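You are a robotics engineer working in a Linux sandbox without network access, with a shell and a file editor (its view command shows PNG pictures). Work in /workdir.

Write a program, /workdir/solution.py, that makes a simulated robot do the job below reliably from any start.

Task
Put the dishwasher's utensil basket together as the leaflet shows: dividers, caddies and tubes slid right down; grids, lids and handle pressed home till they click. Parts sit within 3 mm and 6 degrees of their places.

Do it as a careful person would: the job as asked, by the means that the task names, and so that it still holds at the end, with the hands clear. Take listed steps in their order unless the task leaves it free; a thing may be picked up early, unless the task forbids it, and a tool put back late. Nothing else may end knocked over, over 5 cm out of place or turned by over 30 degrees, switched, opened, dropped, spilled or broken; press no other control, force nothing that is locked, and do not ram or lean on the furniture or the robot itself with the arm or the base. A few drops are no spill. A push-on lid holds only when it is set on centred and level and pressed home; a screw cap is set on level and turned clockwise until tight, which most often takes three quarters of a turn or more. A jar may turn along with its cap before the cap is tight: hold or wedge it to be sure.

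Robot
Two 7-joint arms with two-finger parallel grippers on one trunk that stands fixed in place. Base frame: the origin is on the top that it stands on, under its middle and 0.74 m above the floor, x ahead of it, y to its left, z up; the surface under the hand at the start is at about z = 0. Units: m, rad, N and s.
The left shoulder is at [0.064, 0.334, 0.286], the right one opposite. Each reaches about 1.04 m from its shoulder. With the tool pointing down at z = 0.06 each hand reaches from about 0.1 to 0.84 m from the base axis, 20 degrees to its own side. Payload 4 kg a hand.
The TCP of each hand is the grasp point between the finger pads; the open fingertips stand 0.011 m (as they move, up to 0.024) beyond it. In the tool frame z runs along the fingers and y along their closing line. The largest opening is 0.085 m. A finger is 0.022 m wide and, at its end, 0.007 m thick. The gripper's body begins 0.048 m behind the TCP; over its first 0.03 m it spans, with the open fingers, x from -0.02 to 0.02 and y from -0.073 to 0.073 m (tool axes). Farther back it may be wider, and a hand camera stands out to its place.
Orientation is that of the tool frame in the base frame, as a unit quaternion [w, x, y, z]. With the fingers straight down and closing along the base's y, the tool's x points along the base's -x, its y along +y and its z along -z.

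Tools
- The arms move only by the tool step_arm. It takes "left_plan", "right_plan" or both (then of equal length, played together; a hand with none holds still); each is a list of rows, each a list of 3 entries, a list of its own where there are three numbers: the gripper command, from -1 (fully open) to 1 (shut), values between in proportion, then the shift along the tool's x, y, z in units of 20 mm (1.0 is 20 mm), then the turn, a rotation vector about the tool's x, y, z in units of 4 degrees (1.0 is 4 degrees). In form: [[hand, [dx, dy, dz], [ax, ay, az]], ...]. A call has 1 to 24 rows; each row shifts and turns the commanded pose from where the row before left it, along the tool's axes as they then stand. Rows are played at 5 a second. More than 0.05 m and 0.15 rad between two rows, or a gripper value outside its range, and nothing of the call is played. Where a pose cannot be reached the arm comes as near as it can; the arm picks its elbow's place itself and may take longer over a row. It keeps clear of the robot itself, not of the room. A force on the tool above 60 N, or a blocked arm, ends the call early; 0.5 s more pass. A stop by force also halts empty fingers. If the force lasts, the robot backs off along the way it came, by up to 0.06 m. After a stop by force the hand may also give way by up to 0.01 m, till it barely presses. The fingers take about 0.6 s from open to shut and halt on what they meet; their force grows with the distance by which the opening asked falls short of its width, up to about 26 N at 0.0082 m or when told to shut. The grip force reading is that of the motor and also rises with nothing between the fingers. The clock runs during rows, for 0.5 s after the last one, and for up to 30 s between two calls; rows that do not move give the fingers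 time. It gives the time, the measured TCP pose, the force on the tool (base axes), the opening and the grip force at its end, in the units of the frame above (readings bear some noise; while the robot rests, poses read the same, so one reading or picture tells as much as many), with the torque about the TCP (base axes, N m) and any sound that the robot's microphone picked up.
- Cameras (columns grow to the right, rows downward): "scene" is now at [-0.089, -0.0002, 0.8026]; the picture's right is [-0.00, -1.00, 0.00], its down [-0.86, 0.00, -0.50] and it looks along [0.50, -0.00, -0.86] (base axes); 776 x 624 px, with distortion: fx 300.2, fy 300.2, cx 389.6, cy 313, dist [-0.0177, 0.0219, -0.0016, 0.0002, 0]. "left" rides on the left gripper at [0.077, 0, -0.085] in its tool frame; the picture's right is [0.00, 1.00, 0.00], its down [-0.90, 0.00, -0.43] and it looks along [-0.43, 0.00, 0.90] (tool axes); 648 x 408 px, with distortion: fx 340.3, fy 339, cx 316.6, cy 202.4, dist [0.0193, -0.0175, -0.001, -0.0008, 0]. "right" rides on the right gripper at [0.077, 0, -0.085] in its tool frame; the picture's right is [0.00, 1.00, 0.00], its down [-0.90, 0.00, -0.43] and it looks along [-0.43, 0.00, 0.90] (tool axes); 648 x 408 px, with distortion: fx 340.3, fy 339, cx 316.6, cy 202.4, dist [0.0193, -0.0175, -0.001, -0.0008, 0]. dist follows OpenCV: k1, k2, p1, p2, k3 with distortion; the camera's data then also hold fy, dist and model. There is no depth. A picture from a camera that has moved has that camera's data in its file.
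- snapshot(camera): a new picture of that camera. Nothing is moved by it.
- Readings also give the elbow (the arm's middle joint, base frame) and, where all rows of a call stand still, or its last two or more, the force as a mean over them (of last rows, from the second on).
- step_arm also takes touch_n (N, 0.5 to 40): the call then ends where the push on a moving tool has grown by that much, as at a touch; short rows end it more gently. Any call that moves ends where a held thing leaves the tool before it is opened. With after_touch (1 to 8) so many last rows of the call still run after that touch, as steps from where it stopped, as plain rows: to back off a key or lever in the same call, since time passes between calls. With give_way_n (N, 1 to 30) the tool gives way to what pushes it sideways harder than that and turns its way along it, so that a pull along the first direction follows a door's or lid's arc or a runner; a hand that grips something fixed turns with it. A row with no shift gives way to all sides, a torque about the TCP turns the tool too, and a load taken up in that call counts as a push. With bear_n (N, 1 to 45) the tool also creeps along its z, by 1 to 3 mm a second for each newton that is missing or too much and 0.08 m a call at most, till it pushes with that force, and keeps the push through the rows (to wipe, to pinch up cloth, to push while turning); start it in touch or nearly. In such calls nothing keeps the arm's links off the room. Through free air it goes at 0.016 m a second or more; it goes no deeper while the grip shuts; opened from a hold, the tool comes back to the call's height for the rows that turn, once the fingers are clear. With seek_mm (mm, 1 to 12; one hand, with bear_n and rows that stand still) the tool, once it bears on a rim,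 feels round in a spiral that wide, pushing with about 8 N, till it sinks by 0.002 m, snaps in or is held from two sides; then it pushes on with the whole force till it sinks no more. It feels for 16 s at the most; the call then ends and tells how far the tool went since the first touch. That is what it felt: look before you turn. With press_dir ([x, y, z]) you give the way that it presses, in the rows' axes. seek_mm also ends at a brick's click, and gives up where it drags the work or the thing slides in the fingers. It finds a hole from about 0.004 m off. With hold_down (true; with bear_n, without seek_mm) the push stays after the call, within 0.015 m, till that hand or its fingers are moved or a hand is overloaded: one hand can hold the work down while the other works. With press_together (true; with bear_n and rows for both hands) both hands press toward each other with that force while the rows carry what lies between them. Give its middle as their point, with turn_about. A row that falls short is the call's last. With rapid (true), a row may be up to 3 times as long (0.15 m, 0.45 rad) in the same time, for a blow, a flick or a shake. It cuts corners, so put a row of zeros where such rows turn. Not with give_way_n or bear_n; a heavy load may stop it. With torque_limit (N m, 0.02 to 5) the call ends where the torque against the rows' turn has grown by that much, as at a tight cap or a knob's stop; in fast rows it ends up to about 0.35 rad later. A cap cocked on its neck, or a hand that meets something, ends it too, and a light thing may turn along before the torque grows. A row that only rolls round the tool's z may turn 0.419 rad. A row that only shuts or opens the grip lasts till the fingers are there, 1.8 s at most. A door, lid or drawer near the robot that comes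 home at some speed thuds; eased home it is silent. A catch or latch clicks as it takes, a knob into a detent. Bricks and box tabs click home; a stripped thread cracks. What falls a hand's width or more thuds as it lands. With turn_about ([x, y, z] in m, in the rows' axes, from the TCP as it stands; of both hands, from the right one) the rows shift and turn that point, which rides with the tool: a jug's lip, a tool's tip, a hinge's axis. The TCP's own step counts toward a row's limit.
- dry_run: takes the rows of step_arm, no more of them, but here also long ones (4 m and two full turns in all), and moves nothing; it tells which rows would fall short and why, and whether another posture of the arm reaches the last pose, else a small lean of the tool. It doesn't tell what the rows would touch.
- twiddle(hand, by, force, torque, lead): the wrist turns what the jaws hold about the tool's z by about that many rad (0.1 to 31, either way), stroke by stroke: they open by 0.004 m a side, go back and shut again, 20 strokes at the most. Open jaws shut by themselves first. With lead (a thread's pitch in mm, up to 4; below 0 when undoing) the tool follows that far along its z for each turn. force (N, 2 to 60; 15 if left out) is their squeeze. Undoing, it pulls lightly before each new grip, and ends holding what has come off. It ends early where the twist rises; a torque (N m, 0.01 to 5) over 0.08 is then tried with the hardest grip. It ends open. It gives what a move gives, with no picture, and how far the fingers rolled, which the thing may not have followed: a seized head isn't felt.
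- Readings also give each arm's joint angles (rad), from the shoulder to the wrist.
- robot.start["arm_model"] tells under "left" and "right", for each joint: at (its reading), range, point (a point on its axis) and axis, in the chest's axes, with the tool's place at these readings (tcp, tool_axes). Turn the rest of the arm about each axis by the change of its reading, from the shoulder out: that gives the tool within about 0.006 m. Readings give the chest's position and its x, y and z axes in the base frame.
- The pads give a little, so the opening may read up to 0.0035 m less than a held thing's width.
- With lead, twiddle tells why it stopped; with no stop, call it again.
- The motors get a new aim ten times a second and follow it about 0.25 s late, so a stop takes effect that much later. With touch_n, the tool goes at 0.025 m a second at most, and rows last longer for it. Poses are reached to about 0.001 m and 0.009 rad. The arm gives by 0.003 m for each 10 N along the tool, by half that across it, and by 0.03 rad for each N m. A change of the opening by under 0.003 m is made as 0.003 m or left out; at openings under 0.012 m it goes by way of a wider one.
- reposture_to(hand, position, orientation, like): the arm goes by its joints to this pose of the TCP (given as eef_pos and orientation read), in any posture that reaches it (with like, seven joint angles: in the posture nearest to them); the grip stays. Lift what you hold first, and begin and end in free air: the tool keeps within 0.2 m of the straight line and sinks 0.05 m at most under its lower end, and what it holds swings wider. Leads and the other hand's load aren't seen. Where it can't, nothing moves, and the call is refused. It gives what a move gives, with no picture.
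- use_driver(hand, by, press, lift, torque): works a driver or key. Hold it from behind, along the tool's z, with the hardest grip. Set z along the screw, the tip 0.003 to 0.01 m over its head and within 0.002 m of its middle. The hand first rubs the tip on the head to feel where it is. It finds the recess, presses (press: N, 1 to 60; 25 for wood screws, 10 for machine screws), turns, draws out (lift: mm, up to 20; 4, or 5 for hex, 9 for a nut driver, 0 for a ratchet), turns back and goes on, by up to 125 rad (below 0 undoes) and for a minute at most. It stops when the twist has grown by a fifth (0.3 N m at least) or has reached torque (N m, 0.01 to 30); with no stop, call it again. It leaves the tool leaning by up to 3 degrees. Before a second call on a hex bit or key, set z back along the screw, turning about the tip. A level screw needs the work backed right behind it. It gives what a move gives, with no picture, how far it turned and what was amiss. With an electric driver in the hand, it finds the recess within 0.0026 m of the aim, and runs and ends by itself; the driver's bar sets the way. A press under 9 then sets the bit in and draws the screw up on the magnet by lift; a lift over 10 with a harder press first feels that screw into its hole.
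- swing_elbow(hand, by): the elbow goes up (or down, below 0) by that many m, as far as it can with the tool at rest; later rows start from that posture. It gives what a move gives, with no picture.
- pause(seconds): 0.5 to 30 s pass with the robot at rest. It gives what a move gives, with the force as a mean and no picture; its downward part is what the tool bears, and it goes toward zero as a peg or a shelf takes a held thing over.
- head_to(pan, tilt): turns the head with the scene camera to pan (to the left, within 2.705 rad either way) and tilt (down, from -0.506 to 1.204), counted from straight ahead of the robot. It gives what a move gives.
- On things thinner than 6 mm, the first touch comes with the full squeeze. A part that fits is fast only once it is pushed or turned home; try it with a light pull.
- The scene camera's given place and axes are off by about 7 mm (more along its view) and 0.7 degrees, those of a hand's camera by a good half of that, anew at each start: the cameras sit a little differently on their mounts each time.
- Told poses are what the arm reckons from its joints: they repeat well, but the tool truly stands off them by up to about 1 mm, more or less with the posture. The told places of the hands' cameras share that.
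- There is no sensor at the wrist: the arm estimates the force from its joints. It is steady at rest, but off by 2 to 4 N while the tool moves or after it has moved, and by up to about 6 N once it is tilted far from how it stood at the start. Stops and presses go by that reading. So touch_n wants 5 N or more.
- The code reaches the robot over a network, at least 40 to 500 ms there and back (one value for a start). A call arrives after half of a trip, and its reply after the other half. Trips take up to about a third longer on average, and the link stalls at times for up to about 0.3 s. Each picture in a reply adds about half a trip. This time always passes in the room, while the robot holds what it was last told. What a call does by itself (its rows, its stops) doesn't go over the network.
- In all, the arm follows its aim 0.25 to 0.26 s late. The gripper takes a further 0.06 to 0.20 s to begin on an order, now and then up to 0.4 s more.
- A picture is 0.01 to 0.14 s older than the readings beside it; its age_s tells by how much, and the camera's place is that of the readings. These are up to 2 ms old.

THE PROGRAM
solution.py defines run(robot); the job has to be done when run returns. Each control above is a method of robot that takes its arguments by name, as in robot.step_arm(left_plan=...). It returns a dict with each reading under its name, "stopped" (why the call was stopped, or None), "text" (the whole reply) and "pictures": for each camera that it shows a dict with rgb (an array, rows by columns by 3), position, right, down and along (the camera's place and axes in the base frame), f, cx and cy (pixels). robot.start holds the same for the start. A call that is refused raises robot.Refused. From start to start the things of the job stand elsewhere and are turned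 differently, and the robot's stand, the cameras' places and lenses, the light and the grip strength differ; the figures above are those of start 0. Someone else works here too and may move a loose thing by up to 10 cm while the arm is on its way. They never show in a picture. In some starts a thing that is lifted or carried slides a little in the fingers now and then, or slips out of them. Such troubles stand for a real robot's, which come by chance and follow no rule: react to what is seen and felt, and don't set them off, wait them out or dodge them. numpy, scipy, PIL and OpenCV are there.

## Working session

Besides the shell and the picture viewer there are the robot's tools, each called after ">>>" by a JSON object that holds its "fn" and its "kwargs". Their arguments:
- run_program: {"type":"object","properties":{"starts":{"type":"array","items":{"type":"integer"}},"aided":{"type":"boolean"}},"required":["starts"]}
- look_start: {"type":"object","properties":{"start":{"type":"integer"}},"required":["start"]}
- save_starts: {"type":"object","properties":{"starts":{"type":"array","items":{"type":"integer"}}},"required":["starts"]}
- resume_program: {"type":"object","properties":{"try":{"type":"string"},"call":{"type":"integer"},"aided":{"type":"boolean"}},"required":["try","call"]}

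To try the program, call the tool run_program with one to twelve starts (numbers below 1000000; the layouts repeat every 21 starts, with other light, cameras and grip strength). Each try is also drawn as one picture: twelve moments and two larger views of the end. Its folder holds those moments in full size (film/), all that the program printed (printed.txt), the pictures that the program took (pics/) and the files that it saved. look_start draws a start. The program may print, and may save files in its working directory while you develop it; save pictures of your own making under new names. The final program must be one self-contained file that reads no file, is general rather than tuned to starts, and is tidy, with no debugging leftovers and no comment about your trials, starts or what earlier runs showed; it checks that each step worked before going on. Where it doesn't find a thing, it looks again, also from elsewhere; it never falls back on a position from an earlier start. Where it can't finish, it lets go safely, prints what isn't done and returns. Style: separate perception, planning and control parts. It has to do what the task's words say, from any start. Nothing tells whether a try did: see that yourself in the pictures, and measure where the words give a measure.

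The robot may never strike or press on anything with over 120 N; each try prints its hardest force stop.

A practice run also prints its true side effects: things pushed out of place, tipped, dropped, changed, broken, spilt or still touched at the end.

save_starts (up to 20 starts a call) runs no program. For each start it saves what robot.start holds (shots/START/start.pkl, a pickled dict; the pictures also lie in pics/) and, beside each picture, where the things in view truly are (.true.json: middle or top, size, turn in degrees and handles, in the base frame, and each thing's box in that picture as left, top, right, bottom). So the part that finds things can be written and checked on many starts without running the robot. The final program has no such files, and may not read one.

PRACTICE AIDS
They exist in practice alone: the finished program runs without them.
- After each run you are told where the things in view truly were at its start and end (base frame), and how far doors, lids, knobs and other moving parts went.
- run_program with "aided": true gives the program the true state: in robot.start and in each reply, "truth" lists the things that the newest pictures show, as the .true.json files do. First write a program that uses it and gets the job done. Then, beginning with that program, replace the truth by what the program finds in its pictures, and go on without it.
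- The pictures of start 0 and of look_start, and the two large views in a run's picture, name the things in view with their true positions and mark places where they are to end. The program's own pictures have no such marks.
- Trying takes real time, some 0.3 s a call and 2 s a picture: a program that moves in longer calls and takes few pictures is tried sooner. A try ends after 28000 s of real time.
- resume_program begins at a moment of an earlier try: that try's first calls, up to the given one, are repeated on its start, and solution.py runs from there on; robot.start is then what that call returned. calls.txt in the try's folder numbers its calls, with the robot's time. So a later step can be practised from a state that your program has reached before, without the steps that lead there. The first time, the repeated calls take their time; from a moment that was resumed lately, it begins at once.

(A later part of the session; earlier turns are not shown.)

>>> {"fn": "run_program", "kwargs": {"starts": [57,60,61,63,64,65]}}

```text
start 57: the program ran to its end; ended at 1244 s after 678 calls; force stops 0; side effects: none; picture: runs/062_start57/film.png
truly, at the start (base frame, m): utensil basket middle [0.445, 0.146, 0.05], turned -89.0 degrees; basket divider middle [0.427, 0.522, 0.052], turned -91.0 degrees; side caddy middle [0.293, 0.522, 0.039], turned 145.0 degrees; chopstick tube middle [0.443, -0.19, 0.044], turned 173.0 degrees; basket divider middle [0.426, 0.447, 0.052], turned -91.0 degrees; side caddy middle [0.24, 0.393, 0.039], turned 17.0 degrees; chopstick tube middle [0.433, -0.269, 0.044], turned 173.0 degrees; caddy lid middle [0.343, -0.217, 0.017], turned -97.0 degrees; fork grid middle [0.146, -0.11, 0.015], turned -83.0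 degrees; spoon grid middle [0.266, -0.201, 0.017], turned -1.0 degrees; caddy lid middle [0.333, -0.295, 0.017], turned -97.0 degrees; fork grid middle [0.219, -0.28, 0.017], turned -97.0 degrees; spoon grid middle [0.363, -0.141, 0.017], turned -97.0 degrees; basket handle middle [0.424, 0.37, 0.082], turned -91.0 degrees; utensil basket leaflet middle [0.64, 0.135, 0.133], turned -90.0 degrees; grid tray middle [0.323, -0.215, 0.006], turned -97.0 degrees
truly, at the end (base frame, m): utensil basket middle [0.446, 0.145, 0.05], turned -88.0 degrees; basket divider middle [0.447, 0.197, 0.052], turned -88.0 degrees; side caddy middle [0.456, 0.014, 0.035], turned -88.0 degrees; chopstick tube middle [0.391, 0.091, 0.04], turned -178.0 degrees; basket divider middle [0.452, 0.093, 0.052], turned -88.0 degrees; side caddy middle [0.444, 0.275, 0.035], turned 92.0 degrees; chopstick tube middle [0.386, 0.194, 0.04], turned -178.0 degrees; caddy lid middle [0.444, 0.279, 0.075], turned 92.0 degrees; fork grid middle [0.446, 0.223, 0.105], turned 93.0 degrees; spoon grid middle [0.448, 0.171, 0.105], turned -87.0 degrees; caddy lid middle [0.456, 0.011, 0.075], turned 92.0 degrees; fork grid middle [0.453, 0.067, 0.105], turned -87.0 degrees; spoon grid middle [0.451, 0.119, 0.105], turned -87.0 degrees; basket handle middle [0.45, 0.145, 0.082], turned -88.0 degrees; checked napkin middle [0.13, -0.519, 0.017], its own corners [[0.077, -0.516, 0.025], [0.139, -0.607, 0.003], [0.106, -0.561, 0.032], [0.07, -0.408, 0.003]], 19% lying open; divider tray middle [0.366, 0.448, 0.012], turned -91.0 degrees
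The basket is put together.

start 60: the program ran to its end; ended at 1279 s after 642 calls; force stops 0; side effects: none; picture: runs/062_start60/film.png
truly, at the start (base frame, m): utensil basket middle [0.452, 0.128, 0.05], turned -94.0 degrees; basket divider middle [0.404, 0.521, 0.052], turned -95.0 degrees; side caddy middle [0.254, 0.514, 0.039], turned -5.0 degrees; chopstick tube middle [0.456, -0.14, 0.044], turned -180.0 degrees; basket divider middle [0.398, 0.447, 0.052], turned -95.0 degrees; side caddy middle [0.269, 0.416, 0.039], turned 139.0 degrees; chopstick tube middle [0.456, -0.22, 0.044], turned -180.0 degrees; caddy lid middle [0.36, -0.18, 0.017], turned -90.0 degrees; fork grid middle [0.245, -0.102, 0.017], turned -90.0 degrees; spoon grid middle [0.245, -0.18, 0.017], turned -90.0 degrees; caddy lid middle [0.36, -0.258, 0.017], turned -90.0 degrees; fork grid middle [0.245, -0.258, 0.017], turned -90.0 degrees; spoon grid middle [0.37, -0.102, 0.017], turned -90.0 degrees; basket handle middle [0.392, 0.371, 0.082], turned -95.0 degrees; utensil basket leaflet middle [0.623, 0.118, 0.133], turned -90.0 degrees; grid tray middle [0.34, -0.18, 0.006], turned -90.0 degrees
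truly, at the end (base frame, m): utensil basket middle [0.447, 0.128, 0.05], turned -94.0 degrees; basket divider middle [0.454, 0.18, 0.052], turned 86.0 degrees; side caddy middle [0.442, -0.002, 0.035], turned -94.0 degrees; chopstick tube middle [0.386, 0.081, 0.04], turned 176.0 degrees; basket divider middle [0.447, 0.076, 0.052], turned -94.0 degrees; side caddy middle [0.459, 0.259, 0.035], turned 85.0 degrees; chopstick tube middle [0.393, 0.185, 0.04], turned 176.0 degrees; caddy lid middle [0.46, 0.262, 0.075], turned -94.0 degrees; fork grid middle [0.445, 0.05, 0.105], turned 86.0 degrees; spoon grid middle [0.452, 0.154, 0.105], turned 86.0 degrees; caddy lid middle [0.442, -0.006, 0.075], turned 86.0 degrees; fork grid middle [0.456, 0.206, 0.105], turned 86.0 degrees; spoon grid middle [0.449, 0.102, 0.105], turned -94.0 degrees; basket handle middle [0.45, 0.128, 0.082], turned 86.0 degrees; checked napkin middle [0.13, -0.519, 0.017], its own corners [[0.077, -0.516, 0.025], [0.139, -0.607, 0.003], [0.106, -0.561, 0.032], [0.07, -0.408, 0.003]], 19% lying open; divider tray middle [0.338, 0.452, 0.012], turned -95.0 degrees
The basket is put together.

start 61: the program ran to its end; ended at 1185 s after 648 calls; force stops 0; side effects: none; picture: runs/062_start61/film.png
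truly, at the start (base frame, m): utensil basket middle [0.429, 0.133, 0.05], turned -84.0 degrees; basket divider middle [0.398, 0.521, 0.052], turned -87.0 degrees; side caddy middle [0.294, 0.5, 0.039], turned -118.0 degrees; chopstick tube middle [0.456, -0.14, 0.044], turned -180.0 degrees; basket divider middle [0.402, 0.446, 0.052], turned -87.0 degrees; side caddy middle [0.222, 0.354, 0.039], turned 88.0 degrees; chopstick tube middle [0.456, -0.22, 0.044], turned -180.0 degrees; caddy lid middle [0.36, -0.18, 0.017], turned -90.0 degrees; fork grid middle [0.245, -0.102, 0.017], turned -90.0 degrees; spoon grid middle [0.245, -0.18, 0.017], turned -90.0 degrees; caddy lid middle [0.36, -0.258, 0.017], turned -90.0 degrees; fork grid middle [0.245, -0.258, 0.017], turned -90.0 degrees; spoon grid middle [0.37, -0.102, 0.017], turned -90.0 degrees; basket handle middle [0.405, 0.37, 0.082], turned -87.0 degrees; grid tray middle [0.34, -0.18, 0.006], turned -90.0 degrees; utensil basket leaflet middle [0.628, 0.164, 0.133], turned -88.0 degrees
truly, at the end (base frame, m): utensil basket middle [0.428, 0.134, 0.05], turned -84.0 degrees; basket divider middle [0.427, 0.186, 0.052], turned -84.0 degrees; side caddy middle [0.444, 0.004, 0.035], turned -84.0 degrees; chopstick tube middle [0.375, 0.077, 0.04], turned -174.0 degrees; basket divider middle [0.437, 0.082, 0.052], turned -84.0 degrees; side caddy middle [0.419, 0.264, 0.035], turned 95.0 degrees; chopstick tube middle [0.365, 0.18, 0.04], turned -175.0 degrees; caddy lid middle [0.445, 0.0, 0.075], turned 95.0 degrees; fork grid middle [0.439, 0.056, 0.105], turned 95.0 degrees; spoon grid middle [0.429, 0.16, 0.105], turned 96.0 degrees; caddy lid middle [0.419, 0.268, 0.075], turned 95.0 degrees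; fork grid middle [0.424, 0.212, 0.105], turned -84.0 degrees; spoon grid middle [0.434, 0.108, 0.105], turned -84.0 degrees; basket handle middle [0.432, 0.134, 0.082], turned 96.0 degrees; checked napkin middle [0.13, -0.519, 0.017], its own corners [[0.077, -0.516, 0.025], [0.139, -0.607, 0.003], [0.106, -0.561, 0.032], [0.07, -0.408, 0.003]], 19% lying open; divider tray middle [0.342, 0.443, 0.012], turned -87.0 degrees
The basket is put together.

start 63: the program ran to its end; ended at 1322 s after 637 calls; force stops 0; side effects: none; picture: runs/062_start63/film.png
truly, at the start (base frame, m): utensil basket middle [0.424, 0.058, 0.05], turned -107.0 degrees; basket divider middle [0.413, 0.401, 0.052], turned -99.0 degrees; side caddy middle [0.273, 0.426, 0.039], turned -96.0 degrees; chopstick tube middle [0.456, -0.24, 0.044], turned -180.0 degrees; basket divider middle [0.401, 0.327, 0.052], turned -99.0 degrees; side caddy middle [0.285, 0.279, 0.039], turned 145.0 degrees; chopstick tube middle [0.456, -0.32, 0.044], turned -180.0 degrees; caddy lid middle [0.36, -0.28, 0.017], turned -90.0 degrees; fork grid middle [0.245, -0.202, 0.017], turned -90.0 degrees; spoon grid middle [0.245, -0.28, 0.017], turned -90.0 degrees; caddy lid middle [0.36, -0.358, 0.017], turned -90.0 degrees; fork grid middle [0.245, -0.358, 0.017], turned -90.0 degrees; spoon grid middle [0.37, -0.202, 0.017], turned -90.0 degrees; basket handle middle [0.388, 0.252, 0.082], turned -99.0 degrees; utensil basket leaflet middle [0.64, 0.035, 0.133], turned -90.0 degrees; grid tray middle [0.34, -0.28, 0.006], turned -90.0 degrees
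truly, at the end (base frame, m): utensil basket middle [0.367, 0.034, 0.05], turned -121.0 degrees; basket divider middle [0.343, -0.013, 0.052], turned -121.0 degrees; side caddy middle [0.437, 0.144, 0.035], turned 59.0 degrees; chopstick tube middle [0.291, 0.02, 0.04], turned 149.0 degrees; basket divider middle [0.397, 0.077, 0.052], turned -121.0 degrees; side caddy middle [0.303, -0.08, 0.035], turned -121.0 degrees; chopstick tube middle [0.344, 0.109, 0.04], turned 149.0 degrees; caddy lid middle [0.301, -0.083, 0.075], turned -121.0 degrees; fork grid middle [0.33, -0.035, 0.105], turned -121.0 degrees; spoon grid middle [0.383, 0.055, 0.105], turned -121.0 degrees; caddy lid middle [0.439, 0.148, 0.075], turned -121.0 degrees; fork grid middle [0.41, 0.099, 0.105], turned -121.0 degrees; spoon grid middle [0.356, 0.01, 0.105], turned 59.0 degrees; basket handle middle [0.37, 0.032, 0.082], turned -121.0 degrees; checked napkin middle [0.13, -0.619, 0.017], its own corners [[0.077, -0.616, 0.025], [0.139, -0.707, 0.003], [0.106, -0.661, 0.032], [0.07, -0.508, 0.003]], 19% lying open; divider tray middle [0.342, 0.336, 0.012], turned -100.0 degrees
The basket is put together.

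start 64: the program ran to its end; ended at 1226 s after 632 calls; force stops 0; side effects: none; picture: runs/062_start64/film.png
truly, at the start (base frame, m): utensil basket middle [0.448, 0.058, 0.05], turned -92.0 degrees; basket divider middle [0.4, 0.475, 0.052], turned -90.0 degrees; side caddy middle [0.277, 0.484, 0.039], turned -168.0 degrees; chopstick tube middle [0.456, -0.19, 0.044], turned -180.0 degrees; basket divider middle [0.4, 0.4, 0.052], turned -90.0 degrees; side caddy middle [0.246, 0.329, 0.039], turned 176.0 degrees; chopstick tube middle [0.456, -0.27, 0.044], turned -180.0 degrees; caddy lid middle [0.36, -0.23, 0.017], turned -90.0 degrees; fork grid middle [0.245, -0.152, 0.017], turned -90.0 degrees; spoon grid middle [0.148, -0.248, 0.013], turned 175.0 degrees; caddy lid middle [0.36, -0.308, 0.017], turned -90.0 degrees; fork grid middle [0.245, -0.308, 0.017], turned -90.0 degrees; spoon grid middle [0.37, -0.152, 0.017], turned -90.0 degrees; basket handle middle [0.4, 0.324, 0.082], turned -90.0 degrees; utensil basket leaflet middle [0.626, 0.105, 0.133], turned -87.0 degrees; grid tray middle [0.34, -0.23, 0.006], turned -90.0 degrees
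truly, at the end (base frame, m): utensil basket middle [0.445, 0.061, 0.05], turned -91.0 degrees; basket divider middle [0.449, 0.113, 0.052], turned -91.0 degrees; side caddy middle [0.446, -0.069, 0.035], turned -91.0 degrees; chopstick tube middle [0.386, 0.009, 0.04], turned -180.0 degrees; basket divider middle [0.448, 0.009, 0.052], turned 89.0 degrees; side caddy middle [0.45, 0.192, 0.035], turned 89.0 degrees; chopstick tube middle [0.388, 0.114, 0.04], turned 179.0 degrees; caddy lid middle [0.446, -0.073, 0.075], turned 89.0 degrees; fork grid middle [0.448, -0.017, 0.105], turned -91.0 degrees; spoon grid middle [0.449, 0.087, 0.105], turned -91.0 degrees; caddy lid middle [0.45, 0.196, 0.075], turned -91.0 degrees; fork grid middle [0.45, 0.139, 0.105], turned -90.0 degrees; spoon grid middle [0.448, 0.035, 0.105], turned -91.0 degrees; basket handle middle [0.449, 0.061, 0.082], turned 89.0 degrees; checked napkin middle [0.13, -0.569, 0.017], its own corners [[0.077, -0.566, 0.025], [0.139, -0.657, 0.003], [0.106, -0.611, 0.032], [0.07, -0.458, 0.003]], 19% lying open; divider tray middle [0.34, 0.401, 0.012], turned -90.0 degrees
The basket is put together.

start 65: the program ran to its end; ended at 1204 s after 591 calls; force stops 0; side effects: none; picture: runs/062_start65/film.png
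truly, at the start (base frame, m): utensil basket middle [0.416, 0.052, 0.05], turned 66.0 degrees; basket divider middle [0.424, 0.438, 0.052], turned -91.0 degrees; chopstick tube middle [0.456, -0.19, 0.044], turned -180.0 degrees; basket divider middle [0.423, 0.363, 0.052], turned -91.0 degrees; side caddy middle [0.274, 0.31, 0.039], turned -1.0 degrees; chopstick tube middle [0.456, -0.27, 0.044], turned -180.0 degrees; caddy lid middle [0.36, -0.23, 0.017], turned -90.0 degrees; fork grid middle [0.186, -0.162, 0.017], turned 79.0 degrees; spoon grid middle [0.245, -0.23, 0.017], turned -90.0 degrees; caddy lid middle [0.36, -0.308, 0.017], turned -90.0 degrees; fork grid middle [0.245, -0.308, 0.017], turned -90.0 degrees; spoon grid middle [0.37, -0.152, 0.017], turned -90.0 degrees; basket handle middle [0.422, 0.287, 0.082], turned -91.0 degrees; utensil basket leaflet middle [0.64, 0.085, 0.133], turned -90.0 degrees; grid tray middle [0.34, -0.23, 0.006], turned -90.0 degrees
truly, at the end (base frame, m): utensil basket middle [0.414, 0.055, 0.05], turned 65.0 degrees; basket divider middle [0.388, 0.009, 0.052], turned -115.0 degrees; side caddy middle [0.465, 0.175, 0.035], turned 65.0 degrees; chopstick tube middle [0.488, 0.078, 0.04], turned -24.0 degrees; basket divider middle [0.432, 0.104, 0.052], turned -115.0 degrees; side caddy middle [0.357, -0.063, 0.035], turned -114.0 degrees; chopstick tube middle [0.445, -0.016, 0.04], turned -25.0 degrees; caddy lid middle [0.355, -0.066, 0.075], turned 66.0 degrees; fork grid middle [0.378, -0.015, 0.105], turned -115.0 degrees; spoon grid middle [0.4, 0.033, 0.105], turned -115.0 degrees; caddy lid middle [0.467, 0.178, 0.075], turned 65.0 degrees; fork grid middle [0.443, 0.127, 0.105], turned -115.0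 degrees; spoon grid middle [0.421, 0.08, 0.105], turned 65.0 degrees; basket handle middle [0.411, 0.056, 0.082], turned -115.0 degrees; checked napkin middle [0.13, -0.569, 0.017], its own corners [[0.077, -0.566, 0.025], [0.139, -0.657, 0.003], [0.106, -0.611, 0.032], [0.07, -0.458, 0.003]], 19% lying open; divider tray middle [0.363, 0.364, 0.012], turned -91.0 degrees
The basket is put together.
```

>>> {"fn": "run_program", "kwargs": {"starts": [66,67,68,69,70,71]}}

```text
start 66: the program ran to its end; ended at 1237 s after 649 calls; force stops 0; side effects: none; picture: runs/063_start66/film.png
truly, at the start (base frame, m): utensil basket middle [0.427, 0.164, 0.05], turned -79.0 degrees; basket divider middle [0.388, 0.52, 0.052], turned -89.0 degrees; side caddy middle [0.29, 0.625, 0.035], turned -34.0 degrees; chopstick tube middle [0.456, -0.14, 0.044], turned -180.0 degrees; basket divider middle [0.389, 0.445, 0.052], turned -89.0 degrees; side caddy middle [0.224, 0.37, 0.039], turned 143.0 degrees; chopstick tube middle [0.456, -0.22, 0.044], turned -180.0 degrees; caddy lid middle [0.36, -0.18, 0.017], turned -90.0 degrees; fork grid middle [0.245, -0.102, 0.017], turned -90.0 degrees; spoon grid middle [0.245, -0.18, 0.017], turned -90.0 degrees; caddy lid middle [0.36, -0.258, 0.017], turned -90.0 degrees; fork grid middle [0.245, -0.258, 0.017], turned -90.0 degrees; spoon grid middle [0.37, -0.102, 0.017], turned -90.0 degrees; basket handle middle [0.391, 0.369, 0.082], turned -89.0 degrees; utensil basket leaflet middle [0.637, 0.152, 0.133], turned -92.0 degrees; grid tray middle [0.34, -0.18, 0.006], turned -90.0 degrees
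truly, at the end (base frame, m): utensil basket middle [0.425, 0.148, 0.05], turned -79.0 degrees; basket divider middle [0.419, 0.199, 0.052], turned 101.0 degrees; side caddy middle [0.453, 0.02, 0.035], turned -79.0 degrees; chopstick tube middle [0.378, 0.085, 0.04], turned -169.0 degrees; basket divider middle [0.437, 0.097, 0.052], turned -79.0 degrees; side caddy middle [0.404, 0.277, 0.035], turned 101.0 degrees; chopstick tube middle [0.358, 0.188, 0.04], turned -169.0 degrees; caddy lid middle [0.403, 0.28, 0.075], turned -79.0 degrees; fork grid middle [0.443, 0.072, 0.105], turned 101.0 degrees; spoon grid middle [0.423, 0.174, 0.105], turned 101.0 degrees; caddy lid middle [0.453, 0.016, 0.075], turned -79.0 degrees; fork grid middle [0.414, 0.225, 0.105], turned -79.0 degrees; spoon grid middle [0.433, 0.123, 0.105], turned 101.0 degrees; basket handle middle [0.428, 0.148, 0.082], turned 101.0 degrees; checked napkin middle [0.13, -0.519, 0.017], its own corners [[0.077, -0.516, 0.025], [0.139, -0.607, 0.003], [0.106, -0.561, 0.032], [0.07, -0.408, 0.003]], 19% lying open; divider tray middle [0.329, 0.444, 0.012], turned -89.0 degrees
The basket is put together.

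start 67: the program ran to its end; ended at 1404 s after 678 calls; force stops 0; side effects: none; picture: runs/063_start67/film.png
truly, at the start (base frame, m): utensil basket middle [0.428, 0.142, 0.05], turned -89.0 degrees; basket divider middle [0.402, 0.513, 0.052], turned -86.0 degrees; side caddy middle [0.29, 0.507, 0.039], turned 127.0 degrees; chopstick tube middle [0.456, -0.14, 0.044], turned -180.0 degrees; basket divider middle [0.407, 0.438, 0.052], turned -86.0 degrees; side caddy middle [0.325, 0.359, 0.039], turned -80.0 degrees; chopstick tube middle [0.456, -0.22, 0.044], turned -180.0 degrees; caddy lid middle [0.36, -0.18, 0.017], turned -90.0 degrees; fork grid middle [0.177, -0.102, 0.017], turned -74.0 degrees; spoon grid middle [0.245, -0.18, 0.017], turned -90.0 degrees; caddy lid middle [0.36, -0.258, 0.017], turned -90.0 degrees; fork grid middle [0.245, -0.258, 0.017], turned -90.0 degrees; spoon grid middle [0.37, -0.102, 0.017], turned -90.0 degrees; basket handle middle [0.413, 0.362, 0.082], turned -86.0 degrees; utensil basket leaflet middle [0.64, 0.239, 0.133], turned -90.0 degrees; grid tray middle [0.34, -0.18, 0.006], turned -90.0 degrees
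truly, at the end (base frame, m): utensil basket middle [0.427, 0.145, 0.05], turned -90.0 degrees; basket divider middle [0.431, 0.196, 0.052], turned 90.0 degrees; side caddy middle [0.432, 0.014, 0.035], turned -90.0 degrees; chopstick tube middle [0.37, 0.093, 0.04], turned -180.0 degrees; basket divider middle [0.431, 0.093, 0.052], turned -90.0 degrees; side caddy middle [0.431, 0.275, 0.035], turned 90.0 degrees; chopstick tube middle [0.37, 0.197, 0.04], turned -180.0 degrees; caddy lid middle [0.432, 0.01, 0.075], turned 90.0 degrees; fork grid middle [0.431, 0.223, 0.105], turned 90.0 degrees; spoon grid middle [0.431, 0.171, 0.105], turned 90.0 degrees; caddy lid middle [0.431, 0.279, 0.075], turned 90.0 degrees; fork grid middle [0.431, 0.067, 0.105], turned -90.0 degrees; spoon grid middle [0.431, 0.119, 0.105], turned 90.0 degrees; basket handle middle [0.431, 0.145, 0.082], turned 90.0 degrees; checked napkin middle [0.13, -0.519, 0.017], its own corners [[0.077, -0.516, 0.025], [0.139, -0.607, 0.003], [0.106, -0.561, 0.032], [0.07, -0.408, 0.003]], 19% lying open; divider tray middle [0.348, 0.434, 0.012], turned -86.0 degrees
The basket is put together.

start 68: the program ran to its end; ended at 1458 s after 657 calls; force stops 0; side effects: none; picture: runs/063_start68/film.png
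truly, at the start (base frame, m): utensil basket middle [0.436, 0.136, 0.05], turned -82.0 degrees; basket divider middle [0.398, 0.47, 0.052], turned -93.0 degrees; side caddy middle [0.256, 0.45, 0.039], turned 50.0 degrees; chopstick tube middle [0.456, -0.19, 0.044], turned -180.0 degrees; basket divider middle [0.394, 0.395, 0.052], turned -93.0 degrees; side caddy middle [0.247, 0.364, 0.039], turned -85.0 degrees; chopstick tube middle [0.456, -0.27, 0.044], turned -180.0 degrees; caddy lid middle [0.36, -0.23, 0.017], turned -90.0 degrees; fork grid middle [0.143, -0.153, 0.013], turned 164.0 degrees; spoon grid middle [0.245, -0.23, 0.017], turned -90.0 degrees; caddy lid middle [0.36, -0.308, 0.017], turned -90.0 degrees; fork grid middle [0.245, -0.308, 0.017], turned -90.0 degrees; spoon grid middle [0.37, -0.152, 0.017], turned -90.0 degrees; basket handle middle [0.389, 0.319, 0.082], turned -93.0 degrees; utensil basket leaflet middle [0.612, 0.052, 0.133], turned -90.0 degrees; grid tray middle [0.34, -0.23, 0.006], turned -90.0 degrees
truly, at the end (base frame, m): utensil basket middle [0.437, 0.103, 0.05], turned -82.0 degrees; basket divider middle [0.448, 0.052, 0.052], turned -82.0 degrees; side caddy middle [0.423, 0.233, 0.035], turned 98.0 degrees; chopstick tube middle [0.387, 0.045, 0.04], turned -172.0 degrees; basket divider middle [0.434, 0.155, 0.052], turned 98.0 degrees; side caddy middle [0.458, -0.026, 0.035], turned -83.0 degrees; chopstick tube middle [0.373, 0.147, 0.04], turned -172.0 degrees; caddy lid middle [0.459, -0.029, 0.075], turned 97.0 degrees; fork grid middle [0.43, 0.181, 0.105], turned 98.0 degrees; spoon grid middle [0.437, 0.13, 0.105], turned -82.0 degrees; caddy lid middle [0.422, 0.237, 0.075], turned 98.0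 degrees; fork grid middle [0.451, 0.027, 0.105], turned -82.0 degrees; spoon grid middle [0.444, 0.078, 0.105], turned 98.0 degrees; basket handle middle [0.441, 0.104, 0.082], turned -82.0 degrees; checked napkin middle [0.13, -0.569, 0.017], its own corners [[0.077, -0.566, 0.025], [0.139, -0.657, 0.003], [0.106, -0.611, 0.032], [0.07, -0.458, 0.003]], 19% lying open; divider tray middle [0.334, 0.399, 0.012], turned -93.0 degrees
The basket is put together.

start 69: the program ran to its end; ended at 1264 s after 638 calls; force stops 0; side effects: none; picture: runs/063_start69/film.png
truly, at the start (base frame, m): utensil basket middle [0.457, 0.126, 0.05], turned -88.0 degrees; basket divider middle [0.417, 0.51, 0.052], turned -95.0 degrees; side caddy middle [0.268, 0.503, 0.039], turned -5.0 degrees; chopstick tube middle [0.456, -0.14, 0.044], turned -180.0 degrees; basket divider middle [0.411, 0.436, 0.052], turned -95.0 degrees; side caddy middle [0.225, 0.387, 0.039], turned 71.0 degrees; chopstick tube middle [0.456, -0.22, 0.044], turned -180.0 degrees; caddy lid middle [0.36, -0.18, 0.017], turned -90.0 degrees; fork grid middle [0.245, -0.102, 0.017], turned -90.0 degrees; spoon grid middle [0.245, -0.18, 0.017], turned -90.0 degrees; caddy lid middle [0.36, -0.258, 0.017], turned -90.0 degrees; fork grid middle [0.245, -0.258, 0.017], turned -90.0 degrees; spoon grid middle [0.37, -0.102, 0.017], turned -90.0 degrees; basket handle middle [0.405, 0.36, 0.082], turned -95.0 degrees; utensil basket leaflet middle [0.64, 0.135, 0.133], turned -90.0 degrees; grid tray middle [0.34, -0.18, 0.006], turned -90.0 degrees
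truly, at the end (base frame, m): utensil basket middle [0.459, 0.128, 0.05], turned -88.0 degrees; basket divider middle [0.462, 0.18, 0.052], turned -88.0 degrees; side caddy middle [0.467, -0.003, 0.035], turned -89.0 degrees; chopstick tube middle [0.403, 0.074, 0.04], turned -178.0 degrees; basket divider middle [0.465, 0.076, 0.052], turned -89.0 degrees; side caddy middle [0.459, 0.258, 0.035], turned 92.0 degrees; chopstick tube middle [0.4, 0.178, 0.04], turned -179.0 degrees; caddy lid middle [0.459, 0.262, 0.075], turned -88.0 degrees; fork grid middle [0.465, 0.05, 0.105], turned 91.0 degrees; spoon grid middle [0.462, 0.154, 0.105], turned 92.0 degrees; caddy lid middle [0.467, -0.007, 0.075], turned 91.0 degrees; fork grid middle [0.461, 0.206, 0.105], turned -89.0 degrees; spoon grid middle [0.464, 0.102, 0.105], turned -88.0 degrees; basket handle middle [0.463, 0.128, 0.082], turned -88.0 degrees; checked napkin middle [0.13, -0.519, 0.017], its own corners [[0.077, -0.516, 0.025], [0.139, -0.607, 0.003], [0.106, -0.561, 0.032], [0.07, -0.408, 0.003]], 19% lying open; divider tray middle [0.351, 0.44, 0.012], turned -95.0 degrees
The basket is put together.

start 70: the program ran to its end; ended at 1112 s after 614 calls; force stops 0; side effects: none; picture: runs/063_start70/film.png
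truly, at the start (base frame, m): utensil basket middle [0.445, 0.104, 0.05], turned -91.0 degrees; side caddy middle [0.23, 0.541, 0.039], turned -154.0 degrees; chopstick tube middle [0.441, -0.202, 0.044], turned 172.0 degrees; basket divider middle [0.4, 0.447, 0.052], turned -95.0 degrees; side caddy middle [0.248, 0.378, 0.039], turned 16.0 degrees; chopstick tube middle [0.43, -0.281, 0.044], turned 172.0 degrees; caddy lid middle [0.341, -0.228, 0.017], turned -98.0 degrees; fork grid middle [0.253, -0.158, 0.017], turned 0.0 degrees; spoon grid middle [0.145, -0.208, 0.016], turned -96.0 degrees; caddy lid middle [0.33, -0.305, 0.017], turned -98.0 degrees; fork grid middle [0.216, -0.289, 0.017], turned -98.0 degrees; spoon grid middle [0.362, -0.152, 0.017], turned -98.0 degrees; basket handle middle [0.393, 0.371, 0.082], turned -95.0 degrees; utensil basket leaflet middle [0.631, 0.199, 0.133], turned -93.0 degrees; grid tray middle [0.321, -0.225, 0.006], turned -98.0 degrees
truly, at the end (base frame, m): utensil basket middle [0.443, 0.108, 0.05], turned -92.0 degrees; basket divider middle [0.448, 0.159, 0.052], turned -92.0 degrees; side caddy middle [0.443, -0.023, 0.035], turned -92.0 degrees; chopstick tube middle [0.384, 0.057, 0.04], turned 179.0 degrees; basket divider middle [0.445, 0.055, 0.052], turned 88.0 degrees; side caddy middle [0.45, 0.238, 0.035], turned 88.0 degrees; chopstick tube middle [0.386, 0.161, 0.04], turned 178.0 degrees; caddy lid middle [0.443, -0.027, 0.075], turned 88.0 degrees; fork grid middle [0.444, 0.029, 0.105], turned 88.0 degrees; spoon grid middle [0.447, 0.133, 0.105], turned 88.0 degrees; caddy lid middle [0.45, 0.242, 0.075], turned 88.0 degrees; fork grid middle [0.449, 0.185, 0.105], turned -91.0 degrees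; spoon grid middle [0.446, 0.081, 0.105], turned -92.0 degrees; basket handle middle [0.446, 0.107, 0.082], turned 88.0 degrees; checked napkin middle [0.13, -0.519, 0.017], its own corners [[0.077, -0.516, 0.025], [0.139, -0.607, 0.003], [0.106, -0.561, 0.032], [0.07, -0.408, 0.003]], 19% lying open; divider tray middle [0.34, 0.453, 0.012], turned -95.0 degrees
The basket is put together.

start 71: the program ran to its end; ended at 1387 s after 666 calls; force stops 0; side effects: none; picture: runs/063_start71/film.png
truly, at the start (base frame, m): utensil basket middle [0.451, 0.161, 0.05], turned -92.0 degrees; basket divider middle [0.384, 0.519, 0.052], turned -89.0 degrees; side caddy middle [0.236, 0.495, 0.039], turned 1.0 degrees; chopstick tube middle [0.456, -0.14, 0.044], turned -180.0 degrees; basket divider middle [0.386, 0.444, 0.052], turned -89.0 degrees; side caddy middle [0.265, 0.413, 0.039], turned -130.0 degrees; chopstick tube middle [0.456, -0.22, 0.044], turned -180.0 degrees; caddy lid middle [0.36, -0.18, 0.017], turned -90.0 degrees; fork grid middle [0.245, -0.102, 0.017], turned -90.0 degrees; spoon grid middle [0.245, -0.18, 0.017], turned -90.0 degrees; caddy lid middle [0.36, -0.258, 0.017], turned -90.0 degrees; fork grid middle [0.245, -0.258, 0.017], turned -90.0 degrees; spoon grid middle [0.37, -0.102, 0.017], turned -90.0 degrees; basket handle middle [0.388, 0.368, 0.082], turned -89.0 degrees; utensil basket leaflet middle [0.63, 0.224, 0.133], turned -89.0 degrees; grid tray middle [0.34, -0.18, 0.006], turned -90.0 degrees
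truly, at the end (base frame, m): utensil basket middle [0.455, 0.163, 0.05], turned -92.0 degrees; basket divider middle [0.46, 0.215, 0.052], turned -92.0 degrees; side caddy middle [0.455, 0.032, 0.035], turned -92.0 degrees; chopstick tube middle [0.395, 0.112, 0.04], turned 178.0 degrees; basket divider middle [0.457, 0.111, 0.052], turned -92.0 degrees; side caddy middle [0.462, 0.294, 0.035], turned 88.0 degrees; chopstick tube middle [0.398, 0.217, 0.04], turned 178.0 degrees; caddy lid middle [0.455, 0.029, 0.075], turned 88.0 degrees; fork grid middle [0.456, 0.085, 0.105], turned 88.0 degrees; spoon grid middle [0.459, 0.189, 0.105], turned 88.0 degrees; caddy lid middle [0.462, 0.297, 0.075], turned 88.0 degrees; fork grid middle [0.46, 0.241, 0.105], turned -91.0 degrees; spoon grid middle [0.458, 0.137, 0.105], turned -92.0 degrees; basket handle middle [0.458, 0.163, 0.082], turned -92.0 degrees; checked napkin middle [0.13, -0.519, 0.017], its own corners [[0.077, -0.516, 0.025], [0.139, -0.607, 0.003], [0.106, -0.561, 0.032], [0.07, -0.408, 0.003]], 19% lying open; divider tray middle [0.326, 0.444, 0.012], turned -88.0 degrees
The basket is put together.
```

```bash
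cd /workdir; cat dev/check.py
```

```text
"""reads 'truly, at the end' lines on stdin; prints each part's offset from its seat"""
import sys,re,numpy as np
SEATS={'basket divider':[(s*52,0,52,0,180) for s in (1,-1)],'spoon grid':[(s*26,0,105,0,180) for s in (1,-1)],'fork grid':[(s*78,0,105,0,180) for s in (1,-1)],
 'side caddy':[(131,0,35,0,360),(-131,0,35,180,360)],'caddy lid':[(s*134.7,0,75,0,180) for s in (1,-1)],'chopstick tube':[(s*52,-61.7,40,-90,360) for s in (1,-1)],'basket handle':[(0,0,82,0,180)]}
for line in sys.stdin:
    T=[(n.strip(),np.array(eval(p))*1e3,float(y)) for n,p,y in re.findall(r'([a-z ]+) middle (\[.*?\]), turned (-?[\d.]+)',line)]
    if not T: continue
    _,b,yaw=T[0]; c,s=np.cos(np.radians(yaw)),np.sin(np.radians(yaw)); R=np.array([[c,-s,0],[s,c,0],[0,0,1]]); o=b*(1,1,0)+R@(0,3.6,0)
    worst=[];used=set()
    for n,p,y in T:
        if n in SEATS:
            l=R.T@(p-o); k=min(range(len(SEATS[n])),key=lambda k:np.linalg.norm(l-SEATS[n][k][:3])); S=SEATS[n][k]; used.add((n,k))
            worst.append((np.linalg.norm(l-S[:3]),abs((y-yaw-S[3]+S[4]/2)%S[4]-S[4]/2),n))
    print(line.split()[0],len(used),'of 13 seats; worst %.1f mm (%s), %.0f deg'%(max(worst)[0],max(worst)[2],max(w[1] for w in worst)))
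```

```bash
cd /workdir; cmp solution.py dev/clean_v19.py && echo same; python3 -m py_compile solution.py && echo compiled; wc -l solution.py; ls -d tries/06[23]* 2>/dev/null || ls
```

```text
same
compiled
3116 solution.py
__pycache__
dev
pics
runs
shots
solution.py
start0
view
```

```bash
cd /workdir; cat dev/odd.py; echo ------; cat dev/check.py; echo ------; python3 dev/odd.py /tmp/a.png 062_start57 062_start60 062_start61 062_start63 062_start64 062_start65 063_start66 063_start67 063_start68 063_start69 063_start70 063_start71 2>&1 | tail -40
```

```text
import sys,glob,os,re,cv2,numpy as np
W=246;H=W*408//648;C=7
def rows(d,skip=0):
    L=[l.split() for l in open(f'/workdir/runs/{d}/calls.txt') if l.split()[3]!='pause']
    s=''.join({'step_arm':'.','reposture_to':'-','snapshot':'P'}[l[3]] for l in L)
    fs=sorted((f for f in glob.glob(f'/workdir/runs/{d}/pics/*.png') if not os.path.basename(f).startswith('000')),key=lambda f:int(os.path.basename(f).split('_')[0]))
    ts=[l[1] for l in L if l[3]=='snapshot']; assert len(fs)==len(ts)
    out=[]
    for m in list(re.finditer(r'(-+P){3,}',s))[1+skip:]:
        k=s[:m.start()].count('P'); n=m.group().count('P'); print(d,'look-around at',ts[k],'s',n,'pictures')
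        row=[]
        for j in range(k-2,k-2+C):
            im=cv2.resize(cv2.imread(fs[j])[::-1,::-1],(W,H),interpolation=cv2.INTER_AREA)
            for c,t in (((0,0,0),3),((255,255,255),1)): cv2.putText(im,f'{d[9:]} {ts[j]}s {os.path.basename(fs[j])[:5]}',(2,12),0,0.4,c,t)
            row.append(im)
        out.append(np.hstack(row))
    return out
cv2.imwrite(sys.argv[1],np.vstack([r for d in sys.argv[2:] for r in rows(d.split(':')[0],int((d.split(':')+['0'])[1]))]))
------
"""reads 'truly, at the end' lines on stdin; prints each part's offset from its seat"""
import sys,re,numpy as np
SEATS={'basket divider':[(s*52,0,52,0,180) for s in (1,-1)],'spoon grid':[(s*26,0,105,0,180) for s in (1,-1)],'fork grid':[(s*78,0,105,0,180) for s in (1,-1)],
 'side caddy':[(131,0,35,0,360),(-131,0,35,180,360)],'caddy lid':[(s*134.7,0,75,0,180) for s in (1,-1)],'chopstick tube':[(s*52,-61.7,40,-90,360) for s in (1,-1)],'basket handle':[(0,0,82,0,180)]}
for line in sys.stdin:
    T=[(n.strip(),np.array(eval(p))*1e3,float(y)) for n,p,y in re.findall(r'([a-z ]+) middle (\[.*?\]), turned (-?[\d.]+)',line)]
    if not T: continue
    _,b,yaw=T[0]; c,s=np.cos(np.radians(yaw)),np.sin(np.radians(yaw)); R=np.array([[c,-s,0],[s,c,0],[0,0,1]]); o=b*(1,1,0)+R@(0,3.6,0)
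    worst=[];used=set()
    for n,p,y in T:
        if n in SEATS:
            l=R.T@(p-o); k=min(range(len(SEATS[n])),key=lambda k:np.linalg.norm(l-SEATS[n][k][:3])); S=SEATS[n][k]; used.add((n,k))
            worst.append((np.linalg.norm(l-S[:3]),abs((y-yaw-S[3]+S[4]/2)%S[4]-S[4]/2),n))
    print(line.split()[0],len(used),'of 13 seats; worst %.1f mm (%s), %.0f deg'%(max(worst)[0],max(worst)[2],max(w[1] for w in worst)))
------
062_start57 look-around at 853.0 s 4 pictures
062_start61 look-around at 713.6 s 4 pictures
062_start64 look-around at 720.7 s 4 pictures
063_start69 look-around at 781.5 s 4 pictures
```

View /tmp/a.png

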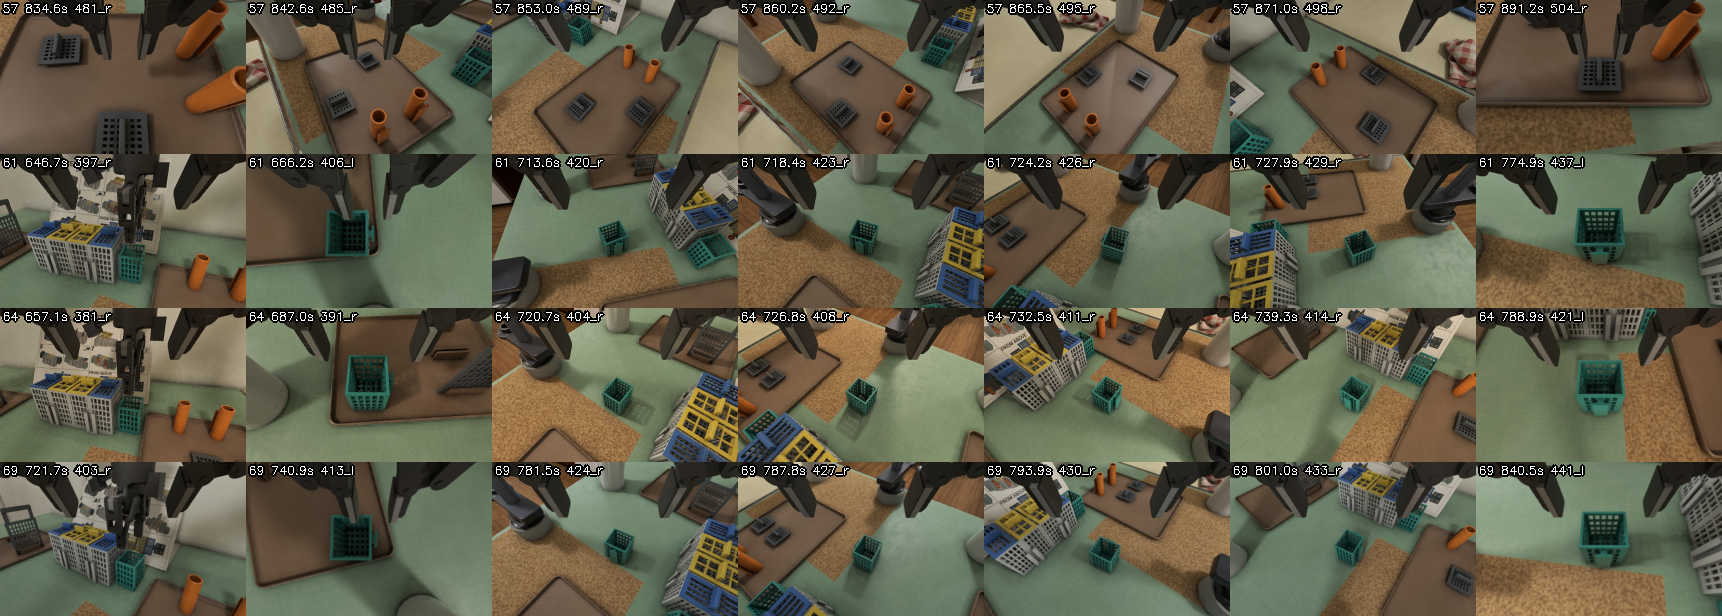

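```bash
cd /workdir; for d in runs/062_* runs/063_*; do echo "== $d"; ls $d | tr '\n' ' '; echo; cat $d/printed.txt | cut -c1-300 | tail -8; done
```

```text
== runs/062_start57
calls.txt film film.png pics printed.txt solution.py 
The basket is put together.
== runs/062_start60
calls.txt film film.png pics printed.txt solution.py 
The basket is put together.
== runs/062_start61
calls.txt film film.png pics printed.txt solution.py 
The basket is put together.
== runs/062_start63
calls.txt film film.png pics printed.txt solution.py 
The basket is put together.
== runs/062_start64
calls.txt film film.png pics printed.txt solution.py 
The basket is put together.
== runs/062_start65
calls.txt film film.png pics printed.txt solution.py 
The basket is put together.
== runs/063_start66
calls.txt film film.png pics printed.txt solution.py 
The basket is put together.
== runs/063_start67
calls.txt film film.png pics printed.txt solution.py 
The basket is put together.
== runs/063_start68
calls.txt film film.png pics printed.txt solution.py 
The basket is put together.
== runs/063_start69
calls.txt film film.png pics printed.txt solution.py 
The basket is put together.
== runs/063_start70
calls.txt film film.png pics printed.txt solution.py 
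The basket is put together.
== runs/063_start71
calls.txt film film.png pics printed.txt solution.py 
The basket is put together.
```

```bash
cd /workdir; grep -n "^def \|^class \|    def " solution.py | sed -n '1,260p' | cut -c1-130 | tail -130; echo; awk '$2>660 && $2<716' runs/062_start61/calls.txt | cut -c1-220
```

```text
1266:    def distances(body, boxes):
1276:def hole_planes(views, view, cells, rays):
1293:def fit_on_holes(views, plane, spots, others):
1312:def find_by_holes(views, known, area, count):
1334:def euler_zyz(matrix):
1342:class Kinematics:
1345:    def __init__(self, model, chest):
1355:    def forward(self, joints):
1365:    def postures(self, pose, swivel):
1378:    def room(self, joints):
1382:    def solve(self, pose, near=None):
1391:    def links(self, joints):
1408:class Handling:
1419:    def turns(self):
1436:class Seat:
1445:def leaflet_seats():
1447:    def pair(shape, x, y, z, mirrored=False, yaw=0.0):
1457:class World:
1460:    def __init__(self):
1466:    def assembly(self):
1469:    def next_seats(self):
1474:    def loose(self, shape):
1477:    def missing(self, shape):
1481:    def is_astray(self, part):
1486:    def host(self, seat):
1489:    def offset(self, seat, part):
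1496:    def is_home(self, seat, part):
1500:    def lodges_in(self, seat, part):
1507:    def fill(self, seat, part):
1514:    def vacate(self, seat):
1525:    def lose(self, body):
1532:    def put(self, body, pose):
1547:class Grip:
1557:    def opening(self):
1560:    def backed(self, share=1.0):
1563:    def slid_to(self, pose):
1571:def seating_grips(shape):
1585:def pinch_sites(shape):
1595:def pinches(body, leans=(0, 20, -20, 40, -40)):
1624:class Solid:
1627:    def __init__(self, pose, boxes, margin=0.0):
1633:    def gap(self, other):
1636:    def meets(self, other, extra=0.0):
1641:def clear(solids, obstacles, extra=0.0):
1650:def hand_solids(arm, tool, opening=None):
1658:def arm_solids(arm, joints, opening=None, margin=0.0):
1666:def base_solid(arm):
1670:def park_pose(arm):
1675:def look_pose(arm, target, azimuth, elevation, distance):
1681:def swing_legs(kinematics, start, end):
1690:class Space:
1693:    def __init__(self, world, arms):
1698:    def other(self, arm):
1701:    def thing_solids(self, without=()):
1711:    def obstacles(self, arm, without=(), parked=False, berth=25 * MM):
1719:    def stands_clear(arm, joints, obstacles, opening=None, extra=0.0, own_base=None):
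1723:    def reachable(self, arm, pose, obstacles):
1727:    def effort(self, arm, poses, obstacles, opening=None):
1739:    def raised(arm, pose, near=None):
1746:    def goes_straight(self, arm, goal):
1751:    def route(self, arm, goal):
1759:        def is_free(joints):
1764:        def joins(first, second):
1773:    def detour(self, arm, start, end, is_free, joins, count=300):
1790:    def viewpoint(self, arm, target, azimuth, elevation, distance):
1798:    def watch_poses(self, arm, points, lowest):
1819:    def openness(self, spots, others):
1826:    def open_spots(self, without):
1842:class Pick:
1850:class Placing:
1858:def cheapest(options):
1863:def approach(pose, grip):
1870:class Planner:
1871:    def __init__(self, world, space):
1875:    def failures_at(self, tool, reach=8 * MM, turned=8 * DEG):
1879:    def forget_failures_near(self, point):
1882:    def picks(self, part, grips):
1899:    def direct_pick(self, part, seats):
1909:    def best_pick(self, parts, seats):
1925:    def onward(self, arm, part, grip, seats):
1932:    def seating(self, arm, part, grip, seats):
1949:    def stands_up(part, grip):
1953:    def effort_to_leave(self, arm, grip, goal, obstacles):
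1959:    def stopover(self, arm, part, grip, seats):
1978:    def takings(part, grip):
1987:    def handover(self, arm, part, grip, seats):
2008:    def laying(self, arm, part, grip):
2024:    def dragging(self, part):
2029:        def is_free(move):
2049:    def can_shift(self, pick, goal, without):
2053:    def basket_spots(self, near, in_the_way):
2072:    def basket_slide(self, in_the_way):
2083:    def basket_return(self, arm, place):
2090:    def basket_pick(self, goals):
2099:    def pouring(self):
2120:def pouring_poses(spot, end):
2137:class Trouble(Exception):
2140:    def __init__(self, text, place=None):
2145:class Arm:
2146:    def __init__(self, robot, readings, name):
2156:    def read(self, key):
2160:    def pose(self):
2164:    def joints(self):
2168:    def opening(self):
2172:    def held(self):
2176:    def has_between_pads(self, width):
2179:    def call(self, control, **arguments):
2193:    def play(self, rows, **options):
2196:    def move(self, *goals, stride=25 * MM, **options):
2214:    def feel(self, *goals, stride=5 * MM, touch=TOUCH):
2218:    def rise(self, height, **options):
2221:    def swing(self, joints, goal):
2232:    def set_fingers(self, opening):
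2238:    def press(self, limit):
2248:    def picture(self):
2256:class Slipped(Trouble):
2257:    def __init__(self, body, last_held):
2266:class Pilot:
2267:    def __init__(self, space):
2270:    def travel(self, arm, goal):
2284:    def swing_to(self, arm, goal):
2299:    def ensure_room(self, arm, goal, without=()):
2306:    def park(self, arm):
2310:    def make_way_for(self, arm):
2321:    def picture(self, arm):
2332:    def picture_from(self, arm, pose):
2347:class Scout:
2348:    def __init__(self, world, space, pilot):
2352:    def sweep(self, x):
2363:    def first_look(self):

362 661.1 s reposture_to
363 662.9 s reposture_to
364 665.0 s step_arm
365 666.1 s pause
366 666.2 s snapshot
367 667.1 s step_arm
368 670.5 s step_arm
369 672.1 s step_arm
370 673.2 s step_arm
371 675.0 s step_arm
372 691.4 s reposture_to
373 694.7 s step_arm
374 695.7 s step_arm
375 703.5 s reposture_to
376 712.3 s reposture_to
377 713.4 s pause
378 713.6 s snapshot
```

```bash
cd /workdir; for d in runs/062_* runs/063_*; do echo "$d calls=$(wc -l < $d/calls.txt) end=$(tail -1 $d/calls.txt | awk '{print $2}')"; done; echo; cat runs/06[23]_*/calls.txt | cut -d' ' -f4- | sed 's/[-0-9.]\+/N/g' | cut -c1-120 | sort | uniq -c | sort -rn | head -30; echo
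```

```text
runs/062_start57 calls=678 end=1244.4
runs/062_start60 calls=642 end=1279.3
runs/062_start61 calls=648 end=1185.3
runs/062_start63 calls=637 end=1321.9
runs/062_start64 calls=632 end=1226.1
runs/062_start65 calls=590 end=1204.0
runs/063_start66 calls=649 end=1236.6
runs/063_start67 calls=678 end=1404.1
runs/063_start68 calls=656 end=1457.7
runs/063_start69 calls=638 end=1263.8
runs/063_start70 calls=614 end=1111.5
runs/063_start71 calls=666 end=1387.1

   3006 step_arm
   1741 snapshot
   1741 pause
   1240 reposture_to
```

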